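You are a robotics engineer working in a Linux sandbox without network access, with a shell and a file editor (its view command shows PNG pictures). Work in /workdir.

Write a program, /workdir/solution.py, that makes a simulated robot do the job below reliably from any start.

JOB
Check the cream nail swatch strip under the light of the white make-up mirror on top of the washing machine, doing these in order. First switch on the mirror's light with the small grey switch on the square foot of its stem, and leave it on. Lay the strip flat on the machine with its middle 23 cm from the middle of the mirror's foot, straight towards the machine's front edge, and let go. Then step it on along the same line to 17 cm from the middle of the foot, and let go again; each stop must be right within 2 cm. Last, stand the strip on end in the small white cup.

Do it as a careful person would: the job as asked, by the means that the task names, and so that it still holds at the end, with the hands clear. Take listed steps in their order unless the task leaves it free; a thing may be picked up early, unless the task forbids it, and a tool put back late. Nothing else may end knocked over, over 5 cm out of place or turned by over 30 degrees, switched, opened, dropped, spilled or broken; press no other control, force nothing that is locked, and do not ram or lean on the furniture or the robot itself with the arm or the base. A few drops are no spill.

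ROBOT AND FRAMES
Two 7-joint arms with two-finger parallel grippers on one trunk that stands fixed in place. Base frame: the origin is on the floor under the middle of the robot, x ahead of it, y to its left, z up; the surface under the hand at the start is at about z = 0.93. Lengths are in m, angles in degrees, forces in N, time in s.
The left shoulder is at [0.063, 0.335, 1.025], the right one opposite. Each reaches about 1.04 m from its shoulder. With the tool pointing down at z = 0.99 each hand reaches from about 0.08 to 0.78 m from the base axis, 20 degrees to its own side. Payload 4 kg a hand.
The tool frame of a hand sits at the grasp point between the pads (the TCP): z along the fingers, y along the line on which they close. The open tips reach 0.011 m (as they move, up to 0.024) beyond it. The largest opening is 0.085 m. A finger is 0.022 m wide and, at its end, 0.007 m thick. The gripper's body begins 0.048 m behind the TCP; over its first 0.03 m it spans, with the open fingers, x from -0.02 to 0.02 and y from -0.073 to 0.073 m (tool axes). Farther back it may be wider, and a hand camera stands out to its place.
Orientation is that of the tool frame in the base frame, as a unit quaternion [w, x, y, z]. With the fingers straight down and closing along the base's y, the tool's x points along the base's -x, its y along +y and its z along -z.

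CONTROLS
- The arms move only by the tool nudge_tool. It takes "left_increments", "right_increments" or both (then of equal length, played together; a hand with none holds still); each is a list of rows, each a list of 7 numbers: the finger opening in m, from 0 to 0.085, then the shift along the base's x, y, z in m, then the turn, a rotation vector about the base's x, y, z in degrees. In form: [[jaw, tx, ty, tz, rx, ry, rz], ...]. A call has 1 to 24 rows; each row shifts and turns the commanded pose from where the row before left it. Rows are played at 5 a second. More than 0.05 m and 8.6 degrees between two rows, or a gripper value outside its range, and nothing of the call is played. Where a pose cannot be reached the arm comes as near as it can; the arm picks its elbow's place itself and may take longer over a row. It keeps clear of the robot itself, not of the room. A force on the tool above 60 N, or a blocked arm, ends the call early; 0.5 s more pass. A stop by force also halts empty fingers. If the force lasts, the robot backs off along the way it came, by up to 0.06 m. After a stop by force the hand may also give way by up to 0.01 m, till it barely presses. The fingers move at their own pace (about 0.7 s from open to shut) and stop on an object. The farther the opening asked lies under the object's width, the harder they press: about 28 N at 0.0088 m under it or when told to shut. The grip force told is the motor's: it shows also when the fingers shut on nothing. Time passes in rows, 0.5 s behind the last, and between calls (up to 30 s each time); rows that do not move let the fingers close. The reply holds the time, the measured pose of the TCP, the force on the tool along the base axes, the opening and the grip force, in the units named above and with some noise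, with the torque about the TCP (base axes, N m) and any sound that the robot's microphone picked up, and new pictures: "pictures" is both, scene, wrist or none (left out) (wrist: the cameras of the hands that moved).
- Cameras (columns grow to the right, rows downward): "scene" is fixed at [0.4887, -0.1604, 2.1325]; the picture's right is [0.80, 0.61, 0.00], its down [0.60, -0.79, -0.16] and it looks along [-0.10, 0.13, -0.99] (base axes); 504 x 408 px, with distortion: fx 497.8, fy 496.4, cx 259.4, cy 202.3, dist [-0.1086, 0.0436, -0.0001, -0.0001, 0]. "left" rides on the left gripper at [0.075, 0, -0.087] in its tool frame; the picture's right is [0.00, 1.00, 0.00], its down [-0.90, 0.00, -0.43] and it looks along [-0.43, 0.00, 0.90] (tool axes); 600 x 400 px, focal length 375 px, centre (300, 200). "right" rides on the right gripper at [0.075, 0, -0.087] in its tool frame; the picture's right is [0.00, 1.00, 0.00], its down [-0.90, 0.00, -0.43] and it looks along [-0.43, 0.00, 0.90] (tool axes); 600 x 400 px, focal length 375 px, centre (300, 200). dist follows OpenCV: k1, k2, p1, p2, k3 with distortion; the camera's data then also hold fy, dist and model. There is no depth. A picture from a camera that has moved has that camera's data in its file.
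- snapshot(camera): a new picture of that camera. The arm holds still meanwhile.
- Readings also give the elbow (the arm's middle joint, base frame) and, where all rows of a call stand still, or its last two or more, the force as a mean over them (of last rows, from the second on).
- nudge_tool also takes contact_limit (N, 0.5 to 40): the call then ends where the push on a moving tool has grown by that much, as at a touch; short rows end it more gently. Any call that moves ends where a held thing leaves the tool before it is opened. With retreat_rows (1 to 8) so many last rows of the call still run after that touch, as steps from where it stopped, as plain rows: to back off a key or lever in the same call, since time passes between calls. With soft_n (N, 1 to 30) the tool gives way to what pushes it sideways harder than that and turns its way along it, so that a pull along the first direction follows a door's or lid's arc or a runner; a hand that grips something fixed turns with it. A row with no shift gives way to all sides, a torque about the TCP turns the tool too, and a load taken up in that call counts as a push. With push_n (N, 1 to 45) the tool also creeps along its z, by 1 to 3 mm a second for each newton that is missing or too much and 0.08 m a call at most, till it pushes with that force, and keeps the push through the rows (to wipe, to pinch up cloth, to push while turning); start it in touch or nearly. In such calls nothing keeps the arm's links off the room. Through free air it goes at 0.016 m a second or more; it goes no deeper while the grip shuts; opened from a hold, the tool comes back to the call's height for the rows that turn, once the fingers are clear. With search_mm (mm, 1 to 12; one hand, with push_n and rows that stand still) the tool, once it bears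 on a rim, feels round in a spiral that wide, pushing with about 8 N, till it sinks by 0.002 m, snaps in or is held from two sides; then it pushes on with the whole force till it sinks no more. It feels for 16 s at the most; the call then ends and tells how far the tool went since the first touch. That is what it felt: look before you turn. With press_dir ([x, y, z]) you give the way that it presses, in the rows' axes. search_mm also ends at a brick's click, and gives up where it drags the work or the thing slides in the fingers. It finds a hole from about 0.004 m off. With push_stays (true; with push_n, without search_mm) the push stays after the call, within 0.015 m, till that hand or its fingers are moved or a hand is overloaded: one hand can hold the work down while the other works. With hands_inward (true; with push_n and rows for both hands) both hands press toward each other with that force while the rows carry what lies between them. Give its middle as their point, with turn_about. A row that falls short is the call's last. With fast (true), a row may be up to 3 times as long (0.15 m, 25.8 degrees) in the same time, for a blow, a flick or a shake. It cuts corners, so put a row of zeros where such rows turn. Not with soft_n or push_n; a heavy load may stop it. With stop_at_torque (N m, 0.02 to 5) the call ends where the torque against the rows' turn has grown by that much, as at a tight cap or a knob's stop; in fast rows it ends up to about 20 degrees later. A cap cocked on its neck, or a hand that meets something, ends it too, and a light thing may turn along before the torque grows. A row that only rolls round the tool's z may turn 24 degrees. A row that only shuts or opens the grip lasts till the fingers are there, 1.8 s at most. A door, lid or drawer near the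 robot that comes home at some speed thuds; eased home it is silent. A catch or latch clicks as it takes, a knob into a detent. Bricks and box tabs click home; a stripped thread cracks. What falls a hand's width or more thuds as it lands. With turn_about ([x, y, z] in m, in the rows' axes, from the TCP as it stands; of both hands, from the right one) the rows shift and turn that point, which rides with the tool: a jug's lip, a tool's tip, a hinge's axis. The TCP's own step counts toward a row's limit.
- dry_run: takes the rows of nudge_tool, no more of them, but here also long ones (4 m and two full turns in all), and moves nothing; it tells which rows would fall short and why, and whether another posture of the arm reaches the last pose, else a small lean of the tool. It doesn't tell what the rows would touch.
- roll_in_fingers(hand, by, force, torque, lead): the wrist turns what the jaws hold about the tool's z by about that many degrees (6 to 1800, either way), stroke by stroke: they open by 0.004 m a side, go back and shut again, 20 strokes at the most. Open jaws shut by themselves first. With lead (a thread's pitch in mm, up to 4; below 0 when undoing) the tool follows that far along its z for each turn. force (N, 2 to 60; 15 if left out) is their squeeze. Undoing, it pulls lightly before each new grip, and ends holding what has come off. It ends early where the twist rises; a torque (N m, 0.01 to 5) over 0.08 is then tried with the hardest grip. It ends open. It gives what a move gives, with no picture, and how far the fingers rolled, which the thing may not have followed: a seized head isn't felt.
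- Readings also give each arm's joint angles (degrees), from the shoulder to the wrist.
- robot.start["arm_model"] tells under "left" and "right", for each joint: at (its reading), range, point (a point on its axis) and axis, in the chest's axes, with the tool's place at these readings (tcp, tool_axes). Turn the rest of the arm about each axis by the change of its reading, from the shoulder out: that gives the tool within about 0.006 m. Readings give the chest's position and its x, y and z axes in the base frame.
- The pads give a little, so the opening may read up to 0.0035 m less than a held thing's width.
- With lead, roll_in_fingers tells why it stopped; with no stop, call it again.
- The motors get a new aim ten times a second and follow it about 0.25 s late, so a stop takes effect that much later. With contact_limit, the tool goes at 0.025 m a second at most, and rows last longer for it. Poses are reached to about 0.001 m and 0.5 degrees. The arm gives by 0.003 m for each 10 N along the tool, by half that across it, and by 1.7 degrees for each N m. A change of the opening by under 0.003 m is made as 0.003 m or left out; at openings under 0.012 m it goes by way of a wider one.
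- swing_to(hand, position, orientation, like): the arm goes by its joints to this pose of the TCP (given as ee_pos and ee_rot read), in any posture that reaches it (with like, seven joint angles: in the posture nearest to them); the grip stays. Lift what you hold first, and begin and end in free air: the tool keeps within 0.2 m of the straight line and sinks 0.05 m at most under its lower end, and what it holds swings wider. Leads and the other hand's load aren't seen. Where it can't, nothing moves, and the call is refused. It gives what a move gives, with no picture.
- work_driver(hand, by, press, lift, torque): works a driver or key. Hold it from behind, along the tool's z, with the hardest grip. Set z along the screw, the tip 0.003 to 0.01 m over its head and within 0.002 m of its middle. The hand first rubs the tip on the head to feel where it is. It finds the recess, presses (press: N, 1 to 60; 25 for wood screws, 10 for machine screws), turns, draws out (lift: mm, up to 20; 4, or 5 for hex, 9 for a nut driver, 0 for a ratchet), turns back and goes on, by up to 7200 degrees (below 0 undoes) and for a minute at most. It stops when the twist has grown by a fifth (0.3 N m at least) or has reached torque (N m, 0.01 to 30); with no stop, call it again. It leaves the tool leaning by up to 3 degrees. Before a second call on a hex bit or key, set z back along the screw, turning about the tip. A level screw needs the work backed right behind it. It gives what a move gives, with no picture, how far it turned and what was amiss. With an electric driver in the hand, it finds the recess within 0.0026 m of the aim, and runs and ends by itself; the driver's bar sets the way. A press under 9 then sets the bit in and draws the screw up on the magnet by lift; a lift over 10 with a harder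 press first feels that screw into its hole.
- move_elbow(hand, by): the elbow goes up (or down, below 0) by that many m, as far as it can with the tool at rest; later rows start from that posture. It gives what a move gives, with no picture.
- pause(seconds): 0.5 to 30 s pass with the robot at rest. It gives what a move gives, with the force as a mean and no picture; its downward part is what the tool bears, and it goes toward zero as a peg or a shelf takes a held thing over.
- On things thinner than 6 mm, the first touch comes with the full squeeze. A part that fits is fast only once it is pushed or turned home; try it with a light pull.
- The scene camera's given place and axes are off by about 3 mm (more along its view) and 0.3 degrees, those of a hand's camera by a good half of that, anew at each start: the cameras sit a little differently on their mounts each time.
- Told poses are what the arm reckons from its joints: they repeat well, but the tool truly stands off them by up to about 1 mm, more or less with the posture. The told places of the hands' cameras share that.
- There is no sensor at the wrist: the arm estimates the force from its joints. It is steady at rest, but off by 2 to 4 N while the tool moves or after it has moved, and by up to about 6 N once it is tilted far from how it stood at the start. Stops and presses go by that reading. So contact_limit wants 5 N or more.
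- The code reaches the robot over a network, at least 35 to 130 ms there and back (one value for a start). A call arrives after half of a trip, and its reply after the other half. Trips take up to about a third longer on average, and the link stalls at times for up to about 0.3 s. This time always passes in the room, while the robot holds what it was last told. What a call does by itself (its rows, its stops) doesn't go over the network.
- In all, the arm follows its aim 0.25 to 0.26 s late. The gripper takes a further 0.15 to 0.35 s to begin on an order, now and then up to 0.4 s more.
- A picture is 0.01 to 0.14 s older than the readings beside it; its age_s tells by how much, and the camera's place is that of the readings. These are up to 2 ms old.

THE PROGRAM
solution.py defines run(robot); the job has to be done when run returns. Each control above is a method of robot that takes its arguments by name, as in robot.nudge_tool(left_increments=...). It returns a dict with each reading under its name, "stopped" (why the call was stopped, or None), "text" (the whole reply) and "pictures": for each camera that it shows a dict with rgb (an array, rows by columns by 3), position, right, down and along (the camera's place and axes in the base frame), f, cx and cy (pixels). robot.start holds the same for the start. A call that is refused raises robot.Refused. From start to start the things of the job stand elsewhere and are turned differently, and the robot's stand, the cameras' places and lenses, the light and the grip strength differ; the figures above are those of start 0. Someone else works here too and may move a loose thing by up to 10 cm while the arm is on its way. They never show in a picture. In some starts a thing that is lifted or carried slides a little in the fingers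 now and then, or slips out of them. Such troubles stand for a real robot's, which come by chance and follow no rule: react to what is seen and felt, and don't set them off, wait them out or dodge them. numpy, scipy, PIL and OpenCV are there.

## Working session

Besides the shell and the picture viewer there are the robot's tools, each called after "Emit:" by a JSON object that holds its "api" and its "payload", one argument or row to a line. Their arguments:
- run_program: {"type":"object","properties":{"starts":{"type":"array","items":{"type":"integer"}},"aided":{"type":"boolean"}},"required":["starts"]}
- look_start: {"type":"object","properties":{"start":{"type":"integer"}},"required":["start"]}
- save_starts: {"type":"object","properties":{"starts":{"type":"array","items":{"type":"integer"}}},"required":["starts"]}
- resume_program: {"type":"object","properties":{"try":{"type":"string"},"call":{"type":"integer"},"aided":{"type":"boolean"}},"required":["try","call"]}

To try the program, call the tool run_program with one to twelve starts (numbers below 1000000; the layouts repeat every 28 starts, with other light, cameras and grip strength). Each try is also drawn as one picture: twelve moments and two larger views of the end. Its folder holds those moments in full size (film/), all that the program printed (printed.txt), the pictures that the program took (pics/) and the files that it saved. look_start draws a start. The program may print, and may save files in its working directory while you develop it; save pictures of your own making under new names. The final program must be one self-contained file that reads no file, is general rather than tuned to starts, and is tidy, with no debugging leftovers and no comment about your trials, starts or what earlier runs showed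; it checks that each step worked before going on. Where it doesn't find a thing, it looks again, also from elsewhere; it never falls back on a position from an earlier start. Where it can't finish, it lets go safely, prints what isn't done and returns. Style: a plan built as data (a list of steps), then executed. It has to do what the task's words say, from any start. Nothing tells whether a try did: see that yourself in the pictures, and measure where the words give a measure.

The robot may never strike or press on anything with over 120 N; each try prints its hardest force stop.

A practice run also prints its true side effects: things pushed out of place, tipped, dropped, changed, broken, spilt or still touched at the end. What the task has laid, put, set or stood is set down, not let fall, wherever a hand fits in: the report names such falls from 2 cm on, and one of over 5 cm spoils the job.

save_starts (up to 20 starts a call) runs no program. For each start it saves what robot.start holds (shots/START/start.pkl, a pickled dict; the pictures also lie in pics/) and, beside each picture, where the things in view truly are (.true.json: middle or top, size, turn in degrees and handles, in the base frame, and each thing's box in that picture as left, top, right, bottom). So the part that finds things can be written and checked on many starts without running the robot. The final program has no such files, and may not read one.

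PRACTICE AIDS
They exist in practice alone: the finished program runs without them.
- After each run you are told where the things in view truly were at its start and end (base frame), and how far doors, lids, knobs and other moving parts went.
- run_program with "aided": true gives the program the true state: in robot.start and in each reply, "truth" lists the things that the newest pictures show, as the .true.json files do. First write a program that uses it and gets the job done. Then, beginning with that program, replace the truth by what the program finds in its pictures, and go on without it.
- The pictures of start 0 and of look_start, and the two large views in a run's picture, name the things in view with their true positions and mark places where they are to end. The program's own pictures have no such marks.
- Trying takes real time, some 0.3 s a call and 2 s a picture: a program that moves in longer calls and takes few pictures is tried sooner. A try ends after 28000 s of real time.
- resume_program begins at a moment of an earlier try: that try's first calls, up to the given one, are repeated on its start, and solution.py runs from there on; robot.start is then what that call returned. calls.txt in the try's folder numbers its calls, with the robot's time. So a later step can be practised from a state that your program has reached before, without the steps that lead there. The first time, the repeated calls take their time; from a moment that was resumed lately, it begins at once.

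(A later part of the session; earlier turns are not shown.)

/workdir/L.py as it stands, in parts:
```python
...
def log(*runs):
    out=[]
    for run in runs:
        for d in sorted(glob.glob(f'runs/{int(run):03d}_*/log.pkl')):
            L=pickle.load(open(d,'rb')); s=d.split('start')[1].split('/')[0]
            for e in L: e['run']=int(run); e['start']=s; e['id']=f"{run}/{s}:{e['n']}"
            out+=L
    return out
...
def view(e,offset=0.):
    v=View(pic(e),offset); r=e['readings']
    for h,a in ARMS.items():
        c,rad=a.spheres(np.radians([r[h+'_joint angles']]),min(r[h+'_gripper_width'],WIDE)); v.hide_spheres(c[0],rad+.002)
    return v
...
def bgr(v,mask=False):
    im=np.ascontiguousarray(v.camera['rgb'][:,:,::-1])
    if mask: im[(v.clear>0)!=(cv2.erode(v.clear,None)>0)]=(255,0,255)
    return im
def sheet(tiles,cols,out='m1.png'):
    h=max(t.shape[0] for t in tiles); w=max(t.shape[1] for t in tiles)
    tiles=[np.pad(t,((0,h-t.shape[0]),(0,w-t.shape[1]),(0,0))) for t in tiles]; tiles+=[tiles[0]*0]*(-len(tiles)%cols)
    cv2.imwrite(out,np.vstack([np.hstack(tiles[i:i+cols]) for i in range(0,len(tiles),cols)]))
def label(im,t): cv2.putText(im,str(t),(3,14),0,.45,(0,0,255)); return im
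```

```bash
cd /workdir && cat src/5_job.py; cat dev.py dev_truth.py L.py
```

```text
# --------------------------------------------------------------- the robot

# Joint angles at which either arm is out of the other's way and of the scene camera's.
PARKED = np.radians([15, -17, 28, 101, 3, 80, 23])
PARKED_ROOM = {"left": block(-0.1, 0.42, 0.34, 0.6, 1.1, 1.6, 0.02, 0.08),
               "right": block(-0.1, 0.42, -0.6, -0.34, 1.1, 1.6, 0.02, 0.08)}
# Stances from which a hand's camera can search the machine's top.
LOOKOUTS = [(hand, np.r_[0.36, side * y, 1.22, np.radians([side * azimuth, lean, 0])])
            for hand, side in (("right", -1), ("left", 1))
            for y, azimuth, lean in ((0.2, 0, 20), (0.24, 0, 45), (0.2, -15, 60))]


class Body:
    """The robot's controls, and what is known of its state."""

    def __init__(self, robot):
        self.robot = robot
        self.readings = dict(robot.start)
        self.arms = {hand: Arm(robot.start, hand) for hand in HANDS}
        self.stances = {hand: stance_near(self.pose(hand), np.zeros(6)) for hand in HANDS}
        self.openings = dict.fromkeys(HANDS, WIDE)

    def call(self, control, **arguments):
        try:
            reply = getattr(self.robot, control)(**arguments)
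        except self.robot.Refused as refusal:
            raise Setback(f"{control} was refused: {refusal}") from refusal
        self.readings.update(reply)
        return reply

    def posture(self, hand):
        return np.radians(self.readings[f"{hand}_joint angles"])

    def pose(self, hand):
        w, x, y, z = self.readings[f"{hand}_ee_rot"]
        return frame(self.readings[f"{hand}_ee_pos"], Rotation.from_quat([x, y, z, w]).as_matrix())

    def width(self, hand):
        return self.readings[f"{hand}_gripper_width"]

    def holds(self, hand):
        return self.openings[hand] == SHUT and self.width(hand) > 0.007

    def grip(self, hand, opening):
        if opening != self.openings[hand]:
            self.openings[hand] = opening
            self.call("nudge_tool", **{f"{hand}_increments": [[opening] + [0.0] * 6] * 2})

    def move(self, hand, goal, bend=(0, 0, 0), step=0.035, touch=None):
        """Move towards a stance, with touch only until that force; returns why it stopped."""
        stances = path(self.stances[hand], goal, np.array(bend), step, 0.12)
        poses = tool_pose(stances)
        steps = difference(poses[:-1], poses[1:])
        rows = columns(self.openings[hand], *steps.T[:3], *np.degrees(steps.T[3:]))
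        guard = {"contact_limit": touch} if touch else {}
        for part in np.array_split(rows, (len(rows) + 23) // 24):
            stopped = self.call("nudge_tool", **{f"{hand}_increments": part.tolist()}, **guard)["stopped"]
            if stopped:
                break
        pose = self.pose(hand)
        misses = np.linalg.norm(difference(pose[None], poses) * POSE_SCALE, axis=1)
        if not stopped and misses[-1] < (0.02 if touch else 0.005):
            self.stances[hand] = goal
            return None
        self.stances[hand] = stance_near(pose, stances[np.argmin(misses)])
        return stopped or "the arm fell short"

    def go(self, hand, goal, **manner):
        """Move to a stance through what should be free air."""
        stopped = self.move(hand, goal, **manner)
        if stopped:
            raise Setback(stopped)

    def swing(self, hand, posture):
        pose = self.arms[hand].forward(posture[None])[0][0]
        x, y, z, w = Rotation.from_matrix(pose[:3, :3]).as_quat().tolist()
        stopped = self.call("swing_to", hand=hand, position=pose[:3, 3].tolist(),
                            orientation=[w, x, y, z], like=np.degrees(posture).tolist())["stopped"]
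        self.stances[hand] = stance_near(self.pose(hand) if stopped else pose, np.zeros(6))
        if stopped:
            raise Setback(stopped)

    def view(self, camera, offset=0.0):
        """A new picture in which the robot's own arms are masked."""
        view = View(self.call("snapshot", camera=camera)["pictures"][camera], offset)
        for hand, arm in self.arms.items():
            centres, radii = arm.spheres(self.posture(hand)[None], min(self.width(hand), WIDE))
            view.hide_spheres(centres[0], radii + 0.002)
        return view


# ----------------------------------------------------------------- the job

class Worker(Body):
    """Keeps track of the things on the machine and works on them."""

    def __init__(self, robot):
        super().__init__(robot)
        self.places = {}
        self.lost = set(SHAPES)             # things whose places can't be trusted
        self.scene_offset = np.zeros(3)     # correction of the scene camera's told place
        self.parked = set()
        self.held = None                    # the strip's frame in the tool's
        self.taken_at = None                # the stance at which the strip was picked up

    # Looking

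    def find(self, view, name, around=None):
        """The place of a thing in a view, anywhere or around a place; None if it isn't there."""
        if name == "machine":
            bounds = (0.15, 0.6, -0.28, 0.28)
        elif around is None:
            bounds = np.repeat(self.places["machine"][:2], 2) + (0, 0.65, -0.44, 0.34)
        else:
            bounds = np.repeat(around[:2], 2) + (-0.13, 0.13, -0.13, 0.13)
        others = [self.places[other] for other in ("pot", "cup")
                  if other != name and other not in self.lost]
        return next((s.place for s in sightings(view, SHAPES[name], bounds)
                     if all(apart(s.place, other) > 0.03 for other in others)), None)

    def mask(self, view, name):
        """Hide a thing that stands in the way of seeing others."""
        if name not in self.lost and name in HULLS:
            for points in HULLS[name]:
                view.hide_hull(carried(standing(self.places[name]), points))

    def look(self, camera):
        """Check the known places in a new picture and find what is no longer there."""
        view = self.view(camera, self.scene_offset if camera == "scene" else 0.0)
        for name, shape in SHAPES.items():
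            if name not in self.lost and name != "machine":
                again = settle(view, shape, self.places[name])
                stays = believable(view, shape, again) and apart(again.place, self.places[name]) < 0.009
                if camera == "scene" and again.seen > 0.8 and not stays:
                    self.lost.add(name)
            if name in self.lost and (name != "strip" or self.held is None):
                place = self.find(view, name)
                if place is not None:
                    self.places[name] = place
                    self.lost.remove(name)
            if "machine" in self.lost:
                break
            self.mask(view, name)

    def locate(self, *names):
        """Bring the places up to date, looking from elsewhere until these things are found."""
        wanted = {"machine", *names}
        self.look("scene")
        if wanted & self.lost and len(self.parked) < 2:
            self.park(*HANDS)
            self.look("scene")
        for hand, stance in LOOKOUTS:
            if wanted & self.lost:
                self.travel(hand, Leg(stance[None], WIDE, bends=True))
                self.look(hand)
        if wanted & self.lost:
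            raise Setback("not found: " + ", ".join(sorted(wanted & self.lost)))

    def inspect(self, hand, name):
        """Measure a thing's place with the camera of a hand that is over it."""
        view = self.view(hand)
        if name != "mirror":
            self.mask(view, "mirror")
        place = self.find(view, name, self.places[name])
        if place is None:
            self.lost.add(name)
            raise Setback(f"the {name} isn't where it was expected")
        self.places[name] = place
        self.lost.discard(name)
        return view

    # Getting about

    def solids(self, hand):
        """What the arm has to keep clear of, with the other arm parked."""
        solids = [(name, solid._replace(pose=standing(self.places[name]) @ solid.pose))
                  for name in SOLIDS if name in self.places for solid in SOLIDS[name]]
        return solids + [("robot", POLE)] + [("robot", PARKED_ROOM[h]) for h in HANDS if h != hand]

    def costs(self, hand, legs, costs):
        return try_route(self.arms[hand], self.solids(hand), self.posture(hand),
                         self.stances[hand], legs, costs)

    def travel(self, hand, leg):
        """Go a leg by the best way round what stands in between."""
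        self.park(*(other for other in HANDS if other != hand))
        cost, _, bend = try_leg(self.arms[hand], self.solids(hand), self.posture(hand)[None],
                                self.stances[hand][None], leg)
        if not np.isfinite(cost[0]):
            raise Setback("there is no free way")
        self.parked.discard(hand)
        self.go(hand, leg.goal[0], bend=bend[0])

    def park(self, *hands):
        for hand in hands:
            if hand in self.parked:
                continue
            if self.places:
                home = stance_near(self.arms[hand].forward(PARKED[None])[0][0], np.zeros(6))
                with contextlib.suppress(Setback):
                    self.travel(hand, Leg(home[None], self.width(hand), bends=True))
            self.swing(hand, PARKED)
            self.parked.add(hand)

    def choose(self, route, options, hands=HANDS):
        """The cheapest hand and option (as one row) for a route, after their cost."""
        values, costs = options
        legs = route(self.places, values)
        costs = np.array([self.costs(hand, legs, costs) for hand in hands])
        hand, option = np.unravel_index(np.argmin(costs), costs.shape)
        return costs[hand, option], hands[hand], values[option, None]

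    def approach(self, name, route, options, hands=HANDS):
        """Bring a hand over a thing and measure its place; returns the hand and the legs to come."""
        for _ in range(5):
            cost, hand, option = self.choose(route, options, hands)
            if not np.isfinite(cost):
                raise Setback(f"there is no way to the {name}")
            self.travel(hand, route(self.places, option)[0])
            if self.held is None:
                self.grip(hand, WIDE)
            self.inspect(hand, name)
            first, *legs = route(self.places, option)
            settled = np.abs((first.goal[0] - self.stances[hand]) * POSE_SCALE).max() < 0.025
            if settled and np.isfinite(self.costs(hand, legs, np.zeros(1))[0]):
                return hand, legs
        raise Setback(f"the {name} doesn't stay in one place")

    # Handling the strip

    def pick(self, hand, above, take, lift):
        self.grip(hand, above.opening)
        self.go(hand, above.goal[0], touch=10)
        if self.move(hand, take.goal[0], step=0.003, touch=8) and self.stances[hand][2] > take.goal[0, 2] + 0.003:
            raise Setback("a finger met something beside the strip")
        self.grip(hand, SHUT)
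        self.lost.add("strip")
        if abs(self.width(hand) - STRIP[1]) > 0.005:
            raise Setback("the fingers didn't close on the strip's sides")
        self.held, self.taken_at = lift.held[0], take.goal[0]
        self.go(hand, lift.goal[0], step=0.01)

    def set_down(self, hand, stance):
        """Lower the strip until it rests, and let go."""
        self.move(hand, stance, step=0.003, touch=6)
        if not self.holds(hand):
            raise Setback("the strip slipped out of the fingers")
        self.grip(hand, AROUND_STRIP)
        self.held = None

    def withdraw(self):
        """Put back what is held, let go and park the arms."""
        for hand in HANDS:
            if self.holds(hand) and self.held is not None:
                with contextlib.suppress(Setback):
                    self.travel(hand, Leg(moved(self.taken_at, LIFT)[None], STRIP[1], self.held[None], True))
                self.move(hand, moved(self.stances[hand], TOP - self.stances[hand][2]), step=0.004, touch=6)
            if self.holds(hand):
                self.grip(hand, min(WIDE, self.width(hand) + 0.016))
            if self.stances[hand][2] < TOP + 0.1:
                self.move(hand, moved(self.stances[hand], LIFT), step=0.01)
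                self.move(hand, hover(self.stances[hand]))
        self.held = None
        self.park(*HANDS)

    # The steps

    def switch_on(self):
        self.locate("mirror")
        for force in (12, 25, 40):
            hand, (above, touch) = self.approach("mirror", press_route, PRESS_OPTIONS)
            watch = self.stances[hand]
            self.grip(hand, SHUT)
            self.go(hand, above.goal[0], touch=10)
            self.move(hand, moved(touch.goal[0], -0.008 - 0.0003 * force), step=0.002, touch=force)
            clicked = "click" in str(self.readings.get("heard"))
            self.go(hand, above.goal[0], step=0.01)
            self.go(hand, watch)
            self.grip(hand, WIDE)
            view = self.inspect(hand, "mirror")
            if clicked:
                return
        raise Setback("the light doesn't come on")

    def stop(self, distance):
        """The place that far from the middle of the foot, towards the front edge."""
        yaw = self.places["machine"][2]
        return np.r_[self.places["mirror"][:2] - distance * heading(yaw), yaw]

    def lay(self, distance):
        self.locate("mirror", "strip")
        self.places["stop"] = self.stop(distance)
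        hand, legs = self.approach("strip", lay_route, LAY_OPTIONS)
        carry, put, above, watch = legs[3:]
        self.pick(hand, *legs[:3])
        self.travel(hand, carry)
        self.set_down(hand, put.goal[0])
        self.go(hand, above.goal[0], step=0.01)
        self.go(hand, watch.goal[0])
        self.grip(hand, WIDE)
        self.places["strip"] = self.places["stop"]
        self.inspect(hand, "strip")
        self.locate("mirror")
        miss = apart(self.places["strip"], self.stop(distance))
        if miss > 0.01:
            raise Setback(f"the strip lies {100 * miss:.1f} cm off its stop")

    def stand_in_cup(self):
        self.locate("strip", "cup")
        hand, legs = self.approach("strip", cup_route, CUP_OPTIONS)
        self.pick(hand, *legs[:3])
        self.view(hand)
        self.look("scene")
        _, (over, put, watch) = self.approach(
            "cup", lambda places, options: insert_route(places, options, self.held), INSERT_OPTIONS, [hand])
        self.go(hand, over.goal[0], step=0.015)
        self.view(hand)
        self.set_down(hand, put.goal[0])
        self.view(hand)
        self.go(hand, watch.goal[0], step=0.015)
        self.grip(hand, WIDE)
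        self.view(hand)
        self.park(hand)
        self.view("scene")


Step = namedtuple("Step", "words action arguments")

PLAN = [
    Step("switch on the mirror's light", Worker.switch_on, ()),
    Step("lay the strip 23 cm from the mirror's foot", Worker.lay, (0.23,)),
    Step("step the strip on to 17 cm from the mirror's foot", Worker.lay, (0.17,)),
    Step("stand the strip on end in the cup", Worker.stand_in_cup, ()),
]
ATTEMPTS = 6


def carry_out(worker, step):
    """Try a step until it has worked, starting afresh after each setback."""
    for _ in range(ATTEMPTS):
        try:
            step.action(worker, *step.arguments)
            return True
        except Setback as setback:
            print(f"Setback while trying to {step.words}: {setback}")
            with contextlib.suppress(Setback):
                worker.withdraw()
    return False


def run(robot):
    worker = Worker(robot)
    with contextlib.suppress(Setback):
        worker.park(*HANDS)
    for index, step in enumerate(PLAN):
        if not carry_out(worker, step):
            print("Not done: " + "; ".join(left.words for left in PLAN[index:]))
            return
        print(f"Done: {step.words}")


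# ---- development only
import pickle, time, traceback
_run = run
np.set_printoptions(precision=4, suppress=True, linewidth=200)
LOG = []
W = {}
def _truth(reply):
    T = {t['name']: t for t in reply.get('truth', [])}
    out = {}
    if 'mirror light switch' in T: out['mirror'] = np.array(T['mirror light switch']['pivot'][:2]) - [.037, -.028]
    for k, n in (('strip', 'nail swatch'), ('cup', 'rinsing cup'), ('pot', 'gel polish pot')):
        if n in T: out[k] = np.array(T[n]['centre'])
    return T, out
_call = Body.call
def call(self, control, **a):
    W['w'] = self; W['n'] = W.get('n', 0) + 1
    r = _call(self, control, **a)
    if control == 'snapshot':
        T, out = _truth(r); W['T'] = out
        p = dict(r['pictures'][a['camera']]); p['rgb'] = cv2.imencode('.png', p['rgb'])[1]
        LOG.append(dict(n=W['n'], camera=a['camera'], picture=p, T=T, truth=out, readings={k: v for k, v in self.readings.items() if k not in ('pictures', 'truth')},
                        places=dict(self.places), held=self.held, stack=[f.name for f in traceback.extract_stack()[-8:-1]]))
        s = T.get('nail swatch')
        print(f"  {W['n']} snap {a['camera']}", {k: v.round(3).tolist() for k, v in out.items()}, s and (s['yaw'], s['tilt']))
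    else:
        h = a.get('hand') or ('left' if 'left_increments' in a else 'right')
        print(f"  {W['n']} t{r['t']} {control[:5]} {h[0]} {r[h + '_ee_pos']} q{np.round(r[h + '_joint angles']).astype(int).tolist()} w{r[h + '_gripper_width']} F{r[h + '_wrist_force']}", r.get('heard') or '', (r['stopped'] or '')[:110])
    return r
Body.call = call
def _wrap(name, show):
    f = getattr(Worker, name)
    def g(self, *a, **k):
        t = time.process_time(); r = f(self, *a, **k); print(f'  -> {name} {time.process_time() - t:.1f}s', show(self, r, *a)); return r
    setattr(Worker, name, g)
def _err(w, n): return f"{n} {w.places[n][:2].round(3)} {np.degrees(w.places[n][2]):.1f}" + (f" e{((w.places[n][:2] - W['T'][n][:2]) * 1000).round(1)}" if n in W['T'] else '')
_wrap('choose', lambda w, r, *a: r)
_wrap('inspect', lambda w, r, h, n, *a: _err(w, n))
_wrap('look', lambda w, r, *a: (' | '.join(_err(w, n) for n in w.places if n != 'stop'), w.lost))
def run(robot):
    try: _run(robot)
    except Exception: traceback.print_exc()
    pickle.dump(LOG, open('log.pkl', 'wb'))
# ---- development only: the truth replaces what is found
_find = Worker.find
def find(self, view, name, around=None):
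    p = _find(self, view, name, around)
    if name == 'machine' or name not in W['T']: return p
    T = LOG[-1]['T']; t = W['T'][name]
    yaw = np.radians(T['nail swatch']['yaw'] - 90) if name == 'strip' else np.radians(T.get('make-up mirror', {}).get('yaw', 0)) if name == 'mirror' else 0.
    print('     found', name, None if p is None else ((p[:2] - t[:2]) * 1000).round(1))
    return np.r_[t[:2], yaw]
Worker.find = find
import pickle,sys,glob,cv2,numpy as np
from lib import *
ST=pickle.load(open('shots/0/start.pkl','rb')); ARMS={h:Arm(ST,h) for h in HANDS}
def log(*runs):
    out=[]
    for run in runs:
        for d in sorted(glob.glob(f'runs/{int(run):03d}_*/log.pkl')):
            L=pickle.load(open(d,'rb')); s=d.split('start')[1].split('/')[0]
            for e in L: e['run']=int(run); e['start']=s; e['id']=f"{run}/{s}:{e['n']}"
            out+=L
    return out
def pic(e):
    p=dict(e['picture']); p['rgb']=cv2.imdecode(p['rgb'],1); return p
def view(e,offset=0.):
    v=View(pic(e),offset); r=e['readings']
    for h,a in ARMS.items():
        c,rad=a.spheres(np.radians([r[h+'_joint angles']]),min(r[h+'_gripper_width'],WIDE)); v.hide_spheres(c[0],rad+.002)
    return v
def draw(v,pts,im,col=(0,255,0),k=1):
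    u,w,d=v.project(pts)
    for a,b in zip(u,w):
        if abs(a)<5000 and abs(b)<5000: cv2.circle(im,(int(round((a+.5)*k-.5)),int(round((b+.5)*k-.5))),0 if k==1 else 1,col,-1)
def bgr(v,mask=False):
    im=np.ascontiguousarray(v.camera['rgb'][:,:,::-1])
    if mask: im[(v.clear>0)!=(cv2.erode(v.clear,None)>0)]=(255,0,255)
    return im
def sheet(tiles,cols,out='m1.png'):
    h=max(t.shape[0] for t in tiles); w=max(t.shape[1] for t in tiles)
    tiles=[np.pad(t,((0,h-t.shape[0]),(0,w-t.shape[1]),(0,0))) for t in tiles]; tiles+=[tiles[0]*0]*(-len(tiles)%cols)
    cv2.imwrite(out,np.vstack([np.hstack(tiles[i:i+cols]) for i in range(0,len(tiles),cols)]))
def label(im,t): cv2.putText(im,str(t),(3,14),0,.45,(0,0,255)); return im
```

```bash
cd /workdir && ls runs runs/006_start0 && for s in 0 4 3; do echo == $s; grep -n -B14 -A3 "Setback" runs/006_start$s/printed.txt | cut -c1-260; done
```

```text
runs:
003_start0
004_start0
005_start0
006_start0
006_start1
006_start3
006_start4

runs/006_start0:
calls.txt
film
film.png
log.pkl
pics
printed.txt
solution.py
== 0
24-  13 snap scene {'mirror': [0.663, -0.086], 'strip': [0.368, -0.072, 0.937], 'cup': [0.507, 0.134, 0.968], 'pot': [0.57, -0.283, 0.939]} (90.0, 0)
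25-     found mirror [-2.5 10.5]
26-  -> look 0.6s ('machine [ 0.296 -0.016] -0.3 | mirror [ 0.663 -0.086] 0.0 e[0. 0.] | strip [ 0.368 -0.072] 0.0 e[0. 0.] | cup [0.507 0.134] 0.0 e[0. 0.] | pot [ 0.57  -0.283] 0.0 e[0. 0.]', set())
27-  -> choose 2.1s (np.float64(0.2646556458888601), 'left', array([[0.    , 0.2618, 0.    , 0.    ]]))
28-  14 t39.5 nudge r [0.3315, -0.4197, 1.1518] q[16, -17, 28, 101, 3, 80, 23] w0.0847 F[-0.4, -0.5, 0.5]  
29-  15 t40.3 swing r [0.332, -0.4193, 1.1517] q[16, -17, 28, 101, 3, 80, 22] w0.0847 F[0.3, -0.6, -0.1]  
30-  16 t44.1 nudge l [0.3527, -0.0728, 1.0692] q[44, 23, -27, 78, 25, 77, -74] w0.0851 F[1.4, 1.4, 1.1]  
31-  17 snap left {'mirror': [0.663, -0.086], 'strip': [0.368, -0.072, 0.937], 'cup': [0.507, 0.134, 0.968], 'pot': [0.57, -0.283, 0.939]} (90.0, 0)
32-     found strip [-12.5   2.6]
33-  -> inspect 0.1s strip [ 0.368 -0.072] 0.0 e[0. 0.]
34-  18 t45.9 nudge l [0.3528, -0.0724, 1.0693] q[44, 22, -27, 79, 25, 77, -74] w0.0464 F[1.3, 1.3, 1.2]  
35-  19 t49.8 nudge l [0.3726, -0.0723, 0.9871] q[43, 27, -25, 88, 28, 64, -77] w0.0464 F[0.6, -0.9, 0.7]  
36-  20 t52.5 nudge l [0.3727, -0.0729, 0.9577] q[44, 28, -24, 91, 29, 60, -79] w0.0464 F[0.4, -0.3, 1.9]  
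37-  21 t54.1 nudge l [0.3727, -0.073, 0.9576] q[44, 29, -24, 91, 29, 60, -79] w0.0 F[0.5, -0.2, 1.9]  
38:Setback while trying to lay the strip 23 cm from the mirror's foot: the fingers didn't close on the strip's sides
39-  22 t55.4 nudge l [0.3725, -0.0721, 0.9874] q[44, 27, -25, 88, 27, 64, -76] w0.0 F[0.0, 0.6, -1.2]  
40-  23 t56.9 nudge l [0.3526, -0.0724, 1.0999] q[46, 22, -26, 74, 24, 82, -71] w0.0 F[1.0, -1.0, -1.6]  
41-  24 t60.7 nudge l [0.332, 0.4194, 1.1521] q[12, -16, 26, 101, 2, 80, 24] w0.0 F[-0.9, -1.4, 0.8]  
== 4
20-     found mirror [50.8 53. ]
21-  -> inspect 0.2s mirror [ 0.867 -0.046] 0.0 e[0. 0.]
22-Done: switch on the mirror's light
23-  13 snap scene {'mirror': [0.867, -0.046], 'strip': [0.779, -0.194, 0.937], 'cup': [0.834, 0.167, 0.968], 'pot': [0.811, -0.31, 0.939]} (90.0, 0)
24-  -> look 0.1s ('machine [ 0.345 -0.022] 0.0 | mirror [ 0.867 -0.046] 0.0 e[0. 0.] | strip [ 0.779 -0.194] 0.0 e[0. 0.] | cup [0.834 0.167] 0.0 e[0. 0.] | pot [ 0.807 -0.306] 0.0 e[-4.4  3.9]', set())
25-  -> choose 0.9s (np.float64(0.31332749230458673), 'right', array([[0.    , 0.5236, 0.    , 0.    ]]))
26-  14 t39.1 nudge r [0.7379, -0.1953, 1.0632] q[41, 40, 56, 67, -37, 58, 10] w0.0851 F[2.4, 0.7, -1.5]  
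27-  15 snap right {'mirror': [0.867, -0.046], 'strip': [0.779, -0.194, 0.937], 'cup': [0.834, 0.167, 0.968], 'pot': [0.811, -0.31, 0.939]} (90.0, 0)
28-     found strip [ 0.5 -1.9]
29-  -> inspect 0.1s strip [ 0.779 -0.194] 0.0 e[0. 0.]
30-  16 t41.2 nudge r [0.738, -0.1952, 1.0629] q[41, 40, 56, 67, -37, 58, 10] w0.0461 F[2.4, 0.8, -1.4]  
31-  17 t45.1 nudge r [0.7753, -0.1952, 0.9866] q[37, 47, 50, 67, -40, 51, 12] w0.0461 F[0.3, 0.5, -0.4]  
32-  18 t47.9 nudge r [0.7755, -0.1952, 0.9572] q[37, 49, 50, 70, -43, 48, 14] w0.0461 F[1.5, 2.5, -0.6]  
33-  19 t49.5 nudge r [0.7756, -0.1953, 0.9576] q[37, 49, 50, 70, -43, 48, 14] w0.0 F[1.5, 2.4, -0.7]  
34:Setback while trying to lay the strip 23 cm from the mirror's foot: the fingers didn't close on the strip's sides
35-  20 t50.8 nudge r [0.7753, -0.1948, 0.9881] q[37, 47, 51, 67, -41, 52, 12] w0.0 F[2.6, 2.7, -1.8]  
36-  21 t52.2 nudge r [0.7378, -0.1945, 1.0927] q[40, 39, 56, 62, -35, 63, 8] w0.0 F[1.1, 1.4, -3.2]  
37-  22 t55.7 nudge r [0.3299, -0.4207, 1.1512] q[53, -29, 43, 102, 20, 85, 0] w0.0 F[1.6, 0.7, -1.0]  
== 3
19-  12 snap right {'mirror': [0.903, -0.069], 'strip': [0.549, -0.33, 0.937], 'cup': [0.453, 0.216, 0.968], 'pot': [0.67, -0.208, 0.939]} (90.0, 0)
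20-     found mirror [-3.   1.1]
21-  -> inspect 0.2s mirror [ 0.903 -0.069] 0.0 e[0. 0.]
22-Done: switch on the mirror's light
23-  13 snap scene {'mirror': [0.903, -0.069], 'strip': [0.549, -0.33, 0.937], 'cup': [0.453, 0.216, 0.968], 'pot': [0.67, -0.208, 0.939]} (90.0, 0)
24-  -> look 0.0s ('machine [ 0.401 -0.018] -0.5 | mirror [ 0.903 -0.069] 0.0 e[0. 0.] | strip [ 0.549 -0.33 ] 0.0 e[0. 0.] | cup [0.453 0.216] 0.0 e[0. 0.] | pot [ 0.672 -0.205] 0.0 e[2.4 2.6]', set())
25-  -> choose 1.3s (np.float64(0.33648704077092156), 'right', array([[0.    , 0.2618, 0.    , 0.    ]]))
26-  14 t41.0 nudge r [0.5338, -0.3297, 1.0706] q[39, 14, 51, 92, -15, 64, 14] w0.0851 F[1.5, -0.2, -1.5]  
27-  15 snap right {'mirror': [0.903, -0.069], 'strip': [0.549, -0.33, 0.937], 'cup': [0.453, 0.216, 0.968], 'pot': [0.67, -0.208, 0.939]} (90.0, 0)
28-     found strip [-0.9 -0.2]
29-  -> inspect 0.1s strip [ 0.549 -0.33 ] 0.0 e[0. 0.]
30-  16 t42.7 nudge r [0.5335, -0.3302, 1.0703] q[39, 15, 51, 92, -15, 64, 14] w0.0464 F[1.2, -0.2, -1.4]  
31-  17 t46.7 nudge r [0.5531, -0.3301, 0.9878] q[33, 22, 46, 99, -22, 52, 21] w0.0464 F[0.8, -0.3, -1.0]  
32-  18 t49.8 nudge r [0.5537, -0.3304, 0.963] q[32, 23, 44, 102, -25, 48, 23] w0.0464 F[0.9, 0.1, 2.3]  stopped in row 11 (right hand): the force on the tool changed by as much as was asked; the commanded pose now 
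33:Setback while trying to lay the strip 23 cm from the mirror's foot: a finger met something beside the strip
34-  19 t51.2 nudge r [0.5535, -0.3298, 0.9928] q[33, 21, 46, 99, -22, 53, 20] w0.0464 F[2.0, -0.6, -2.8]  
35-  20 t52.8 nudge r [0.5335, -0.3302, 1.1053] q[37, 13, 48, 86, -13, 70, 12] w0.0464 F[2.1, -0.3, -1.2]  
36-  21 t55.6 nudge r [0.3321, -0.4184, 1.1524] q[39, -23, 39, 101, 13, 82, 10] w0.0464 F[0.5, 0.1, -1.4]  
--
39-     found strip [2.1 4. ]
40-  -> look 0.3s ('machine [ 0.401 -0.018] -0.5 | mirror [ 0.903 -0.069] 0.0 e[0. 0.] | strip [ 0.61  -0.307] 0.0 e[0. 0.] | cup [0.453 0.216] 0.0 e[0. 0.] | pot [ 0.672 -0.205] 0.0', set())
41-  -> choose 1.3s (np.float64(0.2537184507861991), 'right', array([[0.    , 0.2618, 0.    , 0.    ]]))
42-  24 t62.5 nudge r [0.5952, -0.3065, 1.0703] q[18, 21, 22, 79, -9, 67, 5] w0.0464 F[1.4, -1.0, -2.2]  
43-  25 t64.1 nudge r [0.595, -0.3066, 1.0699] q[18, 21, 22, 80, -9, 67, 5] w0.0851 F[1.0, -0.6, -1.7]  
44-  26 snap right {'mirror': [0.903, -0.069], 'strip': [0.61, -0.307, 0.937], 'cup': [0.453, 0.216, 0.968], 'pot': [0.67, -0.208, 0.939]} (90.0, 0)
45-     found strip [-0.4 -0.4]
46-  -> inspect 0.1s strip [ 0.61  -0.307] 0.0 e[0. 0.]
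47-  27 t65.9 nudge r [0.595, -0.3067, 1.07] q[18, 21, 22, 80, -9, 67, 5] w0.0464 F[1.0, -0.7, -1.6]  
48-  28 t69.9 nudge r [0.6143, -0.3067, 0.9875] q[16, 26, 20, 86, -11, 54, 7] w0.0464 F[1.1, -1.1, -1.3]  
49-  29 t72.7 nudge r [0.6146, -0.3067, 0.9578] q[16, 28, 21, 90, -13, 50, 8] w0.0464 F[0.8, 0.2, -1.3]  
50-  30 t74.3 nudge r [0.6146, -0.3068, 0.9579] q[16, 28, 21, 90, -13, 50, 8] w0.03 F[0.8, 0.1, -1.0]  
51-  31 t75.8 nudge r [0.6145, -0.3068, 0.9881] q[17, 26, 22, 86, -12, 54, 7] w0.03 F[0.8, -0.5, -3.8]  
52-  32 t78.2 nudge r [0.6769, -0.0674, 0.9872] q[36, 44, 22, 56, -10, 68, -19] w0.0 F[-0.6, -1.2, -1.9]  stopped in row 8 (right hand): the held thing left the tool; the commanded pose is now the measured one
53:Setback while trying to lay the strip 23 cm from the mirror's foot: stopped in row 8 (right hand): the held thing left the tool; the commanded pose is now the measured one
54-  33 t79.4 nudge r [0.6768, -0.0674, 1.0169] q[35, 43, 22, 52, -10, 73, -19] w0.0 F[0.5, -0.8, -2.1]  
55-  34 t80.8 nudge r [0.6576, -0.0682, 1.1288] q[33, 42, 22, 33, -10, 93, -20] w0.0 F[0.6, -0.2, -0.9]  
56-  35 t84.5 nudge r [0.3321, -0.4193, 1.1518] q[27, -20, 34, 101, 8, 80, 17] w0.0 F[1.1, 0.6, -1.8]  
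```

```bash
cd /workdir && for s in 0 1 4 3; do echo == $s; grep -n " snap \|Setback\|Done" runs/006_start$s/printed.txt | cut -c1-200; done; head -30 runs/006_start0/calls.txt | cut -c1-200
```

```text
== 0
3:  3 snap scene {'mirror': [0.663, -0.085], 'strip': [0.368, -0.072, 0.937], 'cup': [0.507, 0.134, 0.968], 'pot': [0.57, -0.283, 0.939]} (90.0, 0)
11:  5 snap right {'mirror': [0.663, -0.085], 'strip': [0.368, -0.072, 0.937], 'cup': [0.507, 0.134, 0.968], 'pot': [0.57, -0.283, 0.939]} (90.0, 0)
20:  12 snap right {'mirror': [0.663, -0.086], 'strip': [0.368, -0.072, 0.937], 'cup': [0.507, 0.134, 0.968], 'pot': [0.57, -0.283, 0.939]} (90.0, 0)
23:Done: switch on the mirror's light
24:  13 snap scene {'mirror': [0.663, -0.086], 'strip': [0.368, -0.072, 0.937], 'cup': [0.507, 0.134, 0.968], 'pot': [0.57, -0.283, 0.939]} (90.0, 0)
31:  17 snap left {'mirror': [0.663, -0.086], 'strip': [0.368, -0.072, 0.937], 'cup': [0.507, 0.134, 0.968], 'pot': [0.57, -0.283, 0.939]} (90.0, 0)
38:Setback while trying to lay the strip 23 cm from the mirror's foot: the fingers didn't close on the strip's sides
43:  26 snap scene {'mirror': [0.663, -0.086], 'strip': [0.352, 0.016, 0.937], 'cup': [0.507, 0.134, 0.968], 'pot': [0.57, -0.283, 0.939]} (91.0, 0)
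49:  28 snap right {'mirror': [0.663, -0.086], 'strip': [0.352, 0.016, 0.937], 'cup': [0.507, 0.134, 0.968], 'pot': [0.57, -0.283, 0.939]} (91.0, 0)
63:  40 snap right {'mirror': [0.663, -0.086], 'strip': [0.433, -0.085, 0.937], 'cup': [0.507, 0.134, 0.968], 'pot': [0.57, -0.283, 0.939]} (90.0, 0)
66:  41 snap scene {'mirror': [0.663, -0.086], 'strip': [0.433, -0.085, 0.937], 'cup': [0.507, 0.134, 0.968], 'pot': [0.57, -0.283, 0.939]} (90.0, 0)
69:Done: lay the strip 23 cm from the mirror's foot
70:  42 snap scene {'mirror': [0.663, -0.086], 'strip': [0.433, -0.085, 0.937], 'cup': [0.507, 0.134, 0.968], 'pot': [0.57, -0.283, 0.939]} (90.0, 0)
75:  44 snap right {'mirror': [0.663, -0.086], 'strip': [0.433, -0.085, 0.937], 'cup': [0.507, 0.134, 0.968], 'pot': [0.57, -0.283, 0.939]} (90.0, 0)
89:  56 snap right {'mirror': [0.663, -0.086], 'strip': [0.493, -0.084, 0.937], 'cup': [0.507, 0.134, 0.968], 'pot': [0.57, -0.283, 0.939]} (90.0, 0)
92:  57 snap scene {'mirror': [0.663, -0.086], 'strip': [0.493, -0.084, 0.937], 'cup': [0.507, 0.134, 0.968], 'pot': [0.57, -0.283, 0.939]} (90.0, 0)
95:Done: step the strip on to 17 cm from the mirror's foot
96:  58 snap scene {'mirror': [0.663, -0.086], 'strip': [0.493, -0.084, 0.937], 'cup': [0.507, 0.134, 0.968], 'pot': [0.57, -0.283, 0.939]} (90.0, 0)
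104:  63 snap left {'mirror': [0.663, -0.086], 'strip': [0.493, -0.084, 0.937], 'cup': [0.507, 0.134, 0.968], 'pot': [0.57, -0.283, 0.939]} (90.0, 0)
112:  69 snap left {'mirror': [0.663, -0.086], 'strip': [0.493, -0.084, 0.968], 'cup': [0.507, 0.134, 0.968], 'pot': [0.57, -0.283, 0.939]} (90.0, 0)
113:  70 snap scene {'mirror': [0.663, -0.086], 'strip': [0.493, -0.084, 0.968], 'cup': [0.507, 0.134, 0.968], 'pot': [0.57, -0.283, 0.939]} (90.0, 0)
119:  73 snap left {'mirror': [0.663, -0.086], 'strip': [0.524, 0.086, 1.083], 'cup': [0.507, 0.134, 0.968], 'pot': [0.57, -0.283, 0.939]} (-70.0, 90)
123:  75 snap left {'mirror': [0.663, -0.086], 'strip': [0.507, 0.133, 1.068], 'cup': [0.507, 0.134, 0.968], 'pot': [0.57, -0.283, 0.939]} (-70.0, 90)
127:  79 snap left {'mirror': [0.663, -0.086], 'strip': [0.507, 0.133, 0.989], 'cup': [0.507, 0.134, 0.968], 'pot': [0.57, -0.283, 0.939]} (-70.0, 90)
130:  82 snap left {'mirror': [0.663, -0.086], 'strip': [0.507, 0.133, 0.989], 'cup': [0.507, 0.134, 0.968], 'pot': [0.57, -0.283, 0.939]} (-70.0, 90)
134:  86 snap scene {'mirror': [0.663, -0.086], 'strip': [0.507, 0.133, 0.989], 'cup': [0.507, 0.134, 0.968], 'pot': [0.57, -0.283, 0.939]} (-70.0, 90)
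135:Done: stand the strip on end in the cup
== 1
3:  3 snap scene {'mirror': [0.711, 0.009], 'strip': [0.428, -0.126, 0.937], 'cup': [0.457, 0.168, 0.968]} (90.0, 0)
10:  5 snap right {'mirror': [0.711, 0.009], 'strip': [0.428, -0.126, 0.937], 'cup': [0.457, 0.168, 0.968], 'pot': [0.767, -0.26, 0.939]} (90.0, 0)
19:  12 snap right {'mirror': [0.711, 0.008], 'strip': [0.428, -0.126, 0.937], 'cup': [0.457, 0.168, 0.968], 'pot': [0.767, -0.26, 0.939]} (90.0, 0)
22:Done: switch on the mirror's light
23:  13 snap scene {'mirror': [0.711, 0.008], 'strip': [0.428, -0.126, 0.937], 'cup': [0.457, 0.168, 0.968], 'pot': [0.767, -0.26, 0.939]} (90.0, 0)
29:  17 snap left {'mirror': [0.711, 0.008], 'strip': [0.428, -0.126, 0.937], 'cup': [0.457, 0.168, 0.968], 'pot': [0.767, -0.26, 0.939]} (90.0, 0)
43:  29 snap left {'mirror': [0.711, 0.008], 'strip': [0.481, 0.008, 0.937], 'cup': [0.457, 0.168, 0.968], 'pot': [0.767, -0.26, 0.939]} (90.0, 0)
46:  30 snap scene {'mirror': [0.711, 0.008], 'strip': [0.481, 0.008, 0.937], 'cup': [0.457, 0.168, 0.968], 'pot': [0.767, -0.26, 0.939]} (90.0, 0)
48:Done: lay the strip 23 cm from the mirror's foot
49:  31 snap scene {'mirror': [0.711, 0.008], 'strip': [0.481, 0.008, 0.937], 'cup': [0.457, 0.168, 0.968], 'pot': [0.767, -0.26, 0.939]} (90.0, 0)
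53:  33 snap left {'mirror': [0.711, 0.008], 'strip': [0.481, 0.008, 0.937], 'cup': [0.457, 0.168, 0.968]} (90.0, 0)
67:  45 snap left {'mirror': [0.711, 0.008], 'strip': [0.541, 0.007, 0.937], 'cup': [0.457, 0.168, 0.968], 'pot': [0.767, -0.26, 0.939]} (90.0, 0)
70:  46 snap scene {'mirror': [0.711, 0.008], 'strip': [0.541, 0.007, 0.937], 'cup': [0.457, 0.168, 0.968], 'pot': [0.767, -0.26, 0.939]} (90.0, 0)
72:Done: step the strip on to 17 cm from the mirror's foot
73:  47 snap scene {'mirror': [0.711, 0.008], 'strip': [0.541, 0.007, 0.937], 'cup': [0.457, 0.168, 0.968], 'pot': [0.767, -0.26, 0.939]} (90.0, 0)
77:  49 snap left {'mirror': [0.711, 0.008], 'strip': [0.541, 0.007, 0.937], 'cup': [0.457, 0.168, 0.968], 'pot': [0.767, -0.26, 0.939]} (90.0, 0)
85:  55 snap left {'mirror': [0.711, 0.008], 'strip': [0.541, 0.007, 0.967], 'cup': [0.457, 0.168, 0.968], 'pot': [0.767, -0.26, 0.939]} (90.0, 0)
86:  56 snap scene {'mirror': [0.711, 0.008], 'strip': [0.541, 0.007, 0.967], 'cup': [0.457, 0.168, 0.968], 'pot': [0.767, -0.26, 0.939]} (90.0, 0)
91:  59 snap left {'mirror': [0.711, 0.008], 'strip': [0.491, 0.129, 1.084], 'cup': [0.457, 0.168, 0.968]} (-50.0, 90)
95:  61 snap left {'mirror': [0.711, 0.008], 'strip': [0.46, 0.168, 1.069], 'cup': [0.457, 0.168, 0.968]} (-50.0, 90)
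99:  65 snap left {'mirror': [0.711, 0.008], 'strip': [0.459, 0.167, 0.989], 'cup': [0.457, 0.168, 0.968]} (-50.0, 90)
102:  68 snap left {'mirror': [0.711, 0.008], 'strip': [0.46, 0.167, 0.989], 'cup': [0.457, 0.168, 0.968]} (-50.0, 90)
106:  72 snap scene {'mirror': [0.711, 0.008], 'strip': [0.46, 0.167, 0.989], 'cup': [0.457, 0.168, 0.968]} (-50.0, 90)
107:Done: stand the strip on end in the cup
== 4
3:  3 snap scene {'mirror': [0.867, -0.046], 'strip': [0.779, -0.194, 0.937], 'cup': [0.834, 0.167, 0.968]} (90.0, 0)
10:  5 snap right {'mirror': [0.867, -0.046], 'strip': [0.779, -0.194, 0.937], 'cup': [0.834, 0.167, 0.968], 'pot': [0.811, -0.31, 0.939]} (90.0, 0)
19:  12 snap right {'mirror': [0.867, -0.046], 'strip': [0.779, -0.194, 0.937], 'cup': [0.834, 0.167, 0.968], 'pot': [0.811, -0.31, 0.939]} (90.0, 0)
22:Done: switch on the mirror's light
23:  13 snap scene {'mirror': [0.867, -0.046], 'strip': [0.779, -0.194, 0.937], 'cup': [0.834, 0.167, 0.968], 'pot': [0.811, -0.31, 0.939]} (90.0, 0)
27:  15 snap right {'mirror': [0.867, -0.046], 'strip': [0.779, -0.194, 0.937], 'cup': [0.834, 0.167, 0.968], 'pot': [0.811, -0.31, 0.939]} (90.0, 0)
34:Setback while trying to lay the strip 23 cm from the mirror's foot: the fingers didn't close on the strip's sides
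39:  24 snap scene {'mirror': [0.867, -0.046], 'strip': [0.728, -0.277, 0.937], 'cup': [0.834, 0.167, 0.968]} (89.0, 0)
45:  27 snap right {'mirror': [0.867, -0.046], 'strip': [0.728, -0.277, 0.937], 'cup': [0.834, 0.167, 0.968], 'pot': [0.811, -0.31, 0.939]} (89.0, 0)
59:  39 snap right {'mirror': [0.867, -0.046], 'strip': [0.637, -0.045, 0.937], 'cup': [0.834, 0.167, 0.968], 'pot': [0.811, -0.31, 0.939]} (90.0, 0)
62:  40 snap scene {'mirror': [0.867, -0.046], 'strip': [0.637, -0.045, 0.937], 'cup': [0.834, 0.167, 0.968], 'pot': [0.811, -0.31, 0.939]} (90.0, 0)
64:Done: lay the strip 23 cm from the mirror's foot
65:  41 snap scene {'mirror': [0.867, -0.046], 'strip': [0.637, -0.045, 0.937], 'cup': [0.834, 0.167, 0.968], 'pot': [0.811, -0.31, 0.939]} (90.0, 0)
69:  43 snap right {'mirror': [0.867, -0.046], 'strip': [0.637, -0.045, 0.937], 'cup': [0.834, 0.167, 0.968], 'pot': [0.811, -0.31, 0.939]} (90.0, 0)
83:  55 snap right {'mirror': [0.867, -0.046], 'strip': [0.697, -0.045, 0.937], 'cup': [0.834, 0.167, 0.968], 'pot': [0.811, -0.31, 0.939]} (90.0, 0)
86:  56 snap scene {'mirror': [0.867, -0.046], 'strip': [0.697, -0.045, 0.937], 'cup': [0.834, 0.167, 0.968], 'pot': [0.811, -0.31, 0.939]} (90.0, 0)
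88:Done: step the strip on to 17 cm from the mirror's foot
89:  57 snap scene {'mirror': [0.867, -0.046], 'strip': [0.697, -0.045, 0.937], 'cup': [0.834, 0.167, 0.968], 'pot': [0.811, -0.31, 0.939]} (90.0, 0)
95:  61 snap left {'mirror': [0.867, -0.046], 'strip': [0.697, -0.045, 0.937], 'cup': [0.834, 0.167, 0.968], 'pot': [0.811, -0.31, 0.939]} (90.0, 0)
103:  67 snap left {'mirror': [0.867, -0.046], 'strip': [0.697, -0.045, 0.968], 'cup': [0.834, 0.167, 0.968], 'pot': [0.811, -0.31, 0.939]} (90.0, 0)
104:  68 snap scene {'mirror': [0.867, -0.046], 'strip': [0.697, -0.045, 0.968], 'cup': [0.834, 0.167, 0.968], 'pot': [0.811, -0.31, 0.939]} (90.0, 0)
109:  71 snap left {'mirror': [0.867, -0.046], 'strip': [0.8, 0.131, 1.081], 'cup': [0.834, 0.167, 0.968]} (-130.0, 90)
113:  73 snap left {'mirror': [0.867, -0.046], 'strip': [0.832, 0.17, 1.066], 'cup': [0.834, 0.167, 0.968]} (-130.0, 90)
117:  77 snap left {'mirror': [0.867, -0.046], 'strip': [0.833, 0.17, 0.989], 'cup': [0.834, 0.167, 0.968]} (-130.0, 90)
120:  80 snap left {'mirror': [0.867, -0.046], 'strip': [0.833, 0.17, 0.989], 'cup': [0.834, 0.167, 0.968]} (-130.0, 90)
124:  84 snap scene {'mirror': [0.867, -0.046], 'strip': [0.833, 0.17, 0.989], 'cup': [0.834, 0.167, 0.968]} (-130.0, 90)
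125:Done: stand the strip on end in the cup
== 3
3:  3 snap scene {'mirror': [0.903, -0.069], 'strip': [0.549, -0.33, 0.937], 'cup': [0.453, 0.216, 0.968]} (90.0, 0)
10:  5 snap right {'mirror': [0.903, -0.069], 'strip': [0.549, -0.33, 0.937], 'cup': [0.453, 0.216, 0.968], 'pot': [0.67, -0.208, 0.939]} (90.0, 0)
19:  12 snap right {'mirror': [0.903, -0.069], 'strip': [0.549, -0.33, 0.937], 'cup': [0.453, 0.216, 0.968], 'pot': [0.67, -0.208, 0.939]} (90.0, 0)
22:Done: switch on the mirror's light
23:  13 snap scene {'mirror': [0.903, -0.069], 'strip': [0.549, -0.33, 0.937], 'cup': [0.453, 0.216, 0.968], 'pot': [0.67, -0.208, 0.939]} (90.0, 0)
27:  15 snap right {'mirror': [0.903, -0.069], 'strip': [0.549, -0.33, 0.937], 'cup': [0.453, 0.216, 0.968], 'pot': [0.67, -0.208, 0.939]} (90.0, 0)
33:Setback while trying to lay the strip 23 cm from the mirror's foot: a finger met something beside the strip
38:  23 snap scene {'mirror': [0.903, -0.069], 'strip': [0.61, -0.307, 0.937], 'cup': [0.453, 0.216, 0.968]} (90.0, 0)
44:  26 snap right {'mirror': [0.903, -0.069], 'strip': [0.61, -0.307, 0.937], 'cup': [0.453, 0.216, 0.968], 'pot': [0.67, -0.208, 0.939]} (90.0, 0)
53:Setback while trying to lay the strip 23 cm from the mirror's foot: stopped in row 8 (right hand): the held thing left the tool; the commanded pose is now the measured one
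58:  37 snap scene {'mirror': [0.903, -0.069], 'strip': [0.657, -0.121, 0.937], 'cup': [0.453, 0.216, 0.968]} (91.0, 0)
64:  40 snap right {'mirror': [0.903, -0.069], 'strip': [0.657, -0.121, 0.937], 'cup': [0.453, 0.216, 0.968], 'pot': [0.67, -0.208, 0.939]} (91.0, 0)
78:  52 snap right {'mirror': [0.903, -0.069], 'strip': [0.673, -0.067, 0.937], 'cup': [0.453, 0.216, 0.968], 'pot': [0.67, -0.208, 0.939]} (90.0, 0)
81:  53 snap scene {'mirror': [0.903, -0.069], 'strip': [0.673, -0.067, 0.937], 'cup': [0.453, 0.216, 0.968], 'pot': [0.67, -0.208, 0.939]} (90.0, 0)
83:Done: lay the strip 23 cm from the mirror's foot
84:  54 snap scene {'mirror': [0.903, -0.069], 'strip': [0.673, -0.067, 0.937], 'cup': [0.453, 0.216, 0.968], 'pot': [0.67, -0.208, 0.939]} (90.0, 0)
88:  56 snap right {'mirror': [0.903, -0.069], 'strip': [0.673, -0.067, 0.937], 'cup': [0.453, 0.216, 0.968], 'pot': [0.67, -0.208, 0.939]} (90.0, 0)
102:  68 snap right {'mirror': [0.903, -0.069], 'strip': [0.734, -0.067, 0.937], 'cup': [0.453, 0.216, 0.968], 'pot': [0.67, -0.208, 0.939]} (90.0, 0)
105:  69 snap scene {'mirror': [0.903, -0.069], 'strip': [0.734, -0.067, 0.937], 'cup': [0.453, 0.216, 0.968], 'pot': [0.67, -0.208, 0.939]} (90.0, 0)
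107:Done: step the strip on to 17 cm from the mirror's foot
108:  70 snap scene {'mirror': [0.903, -0.069], 'strip': [0.734, -0.067, 0.937], 'cup': [0.453, 0.216, 0.968], 'pot': [0.67, -0.208, 0.939]} (90.0, 0)
112:  72 snap right {'mirror': [0.903, -0.069], 'strip': [0.734, -0.067, 0.937], 'cup': [0.453, 0.216, 0.968], 'pot': [0.67, -0.208, 0.939]} (90.0, 0)
120:  78 snap right {'mirror': [0.903, -0.069], 'strip': [0.734, -0.067, 0.966], 'cup': [0.453, 0.216, 0.968], 'pot': [0.67, -0.208, 0.939]} (90.0, 2)
121:  79 snap scene {'mirror': [0.903, -0.069], 'strip': [0.734, -0.067, 0.965], 'cup': [0.453, 0.216, 0.968], 'pot': [0.67, -0.208, 0.939]} (90.0, 2)
126:  82 snap right {'mirror': [0.903, -0.069], 'strip': [0.494, 0.193, 1.079], 'cup': [0.453, 0.216, 0.968]} (-30.0, 91)
130:  84 snap right {'mirror': [0.903, -0.069], 'strip': [0.452, 0.218, 1.065], 'cup': [0.453, 0.216, 0.968]} (-30.0, 91)
134:  88 snap right {'mirror': [0.903, -0.069], 'strip': [0.452, 0.219, 0.989], 'cup': [0.453, 0.216, 0.968]} (-30.0, 90)
137:  91 snap right {'mirror': [0.903, -0.069], 'strip': [0.452, 0.219, 0.989], 'cup': [0.453, 0.216, 0.968]} (-30.0, 90)
141:  95 snap scene {'mirror': [0.903, -0.069], 'strip': [0.452, 0.219, 0.989], 'cup': [0.453, 0.216, 0.968]} (-30.0, 90)
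142:Done: stand the strip on end in the cup
1 6.7 s swing_to
2 13.6 s swing_to
3 13.7 s snapshot
4 20.1 s nudge_tool
5 20.1 s snapshot
6 22.1 s nudge_tool
7 26.6 s nudge_tool
8 29.1 s nudge_tool
9 30.1 s nudge_tool
10 31.3 s nudge_tool
11 33.3 s nudge_tool
12 33.3 s snapshot
13 33.6 s snapshot
14 39.5 s nudge_tool
15 40.3 s swing_to
16 44.1 s nudge_tool
17 44.1 s snapshot
18 45.9 s nudge_tool
19 49.8 s nudge_tool
20 52.5 s nudge_tool
21 54.1 s nudge_tool
22 55.4 s nudge_tool
23 56.9 s nudge_tool
24 60.7 s nudge_tool
25 61.5 s swing_to
26 61.5 s snapshot
27 67.9 s nudge_tool
28 68.0 s snapshot
29 69.7 s nudge_tool
30 73.7 s nudge_tool
```

```bash
cd /workdir && cat > v1.py <<'E'
from L import *
E=log(5,6)
t=[]
for e in E:
    if e['camera']!='scene' and 'switch_on' in e['stack']:
        v=view(e); t.append(label(bgr(v),e['id']))
print(len(t)); sheet(t[:9],3)
E
python v1.py
```

```text
15
```

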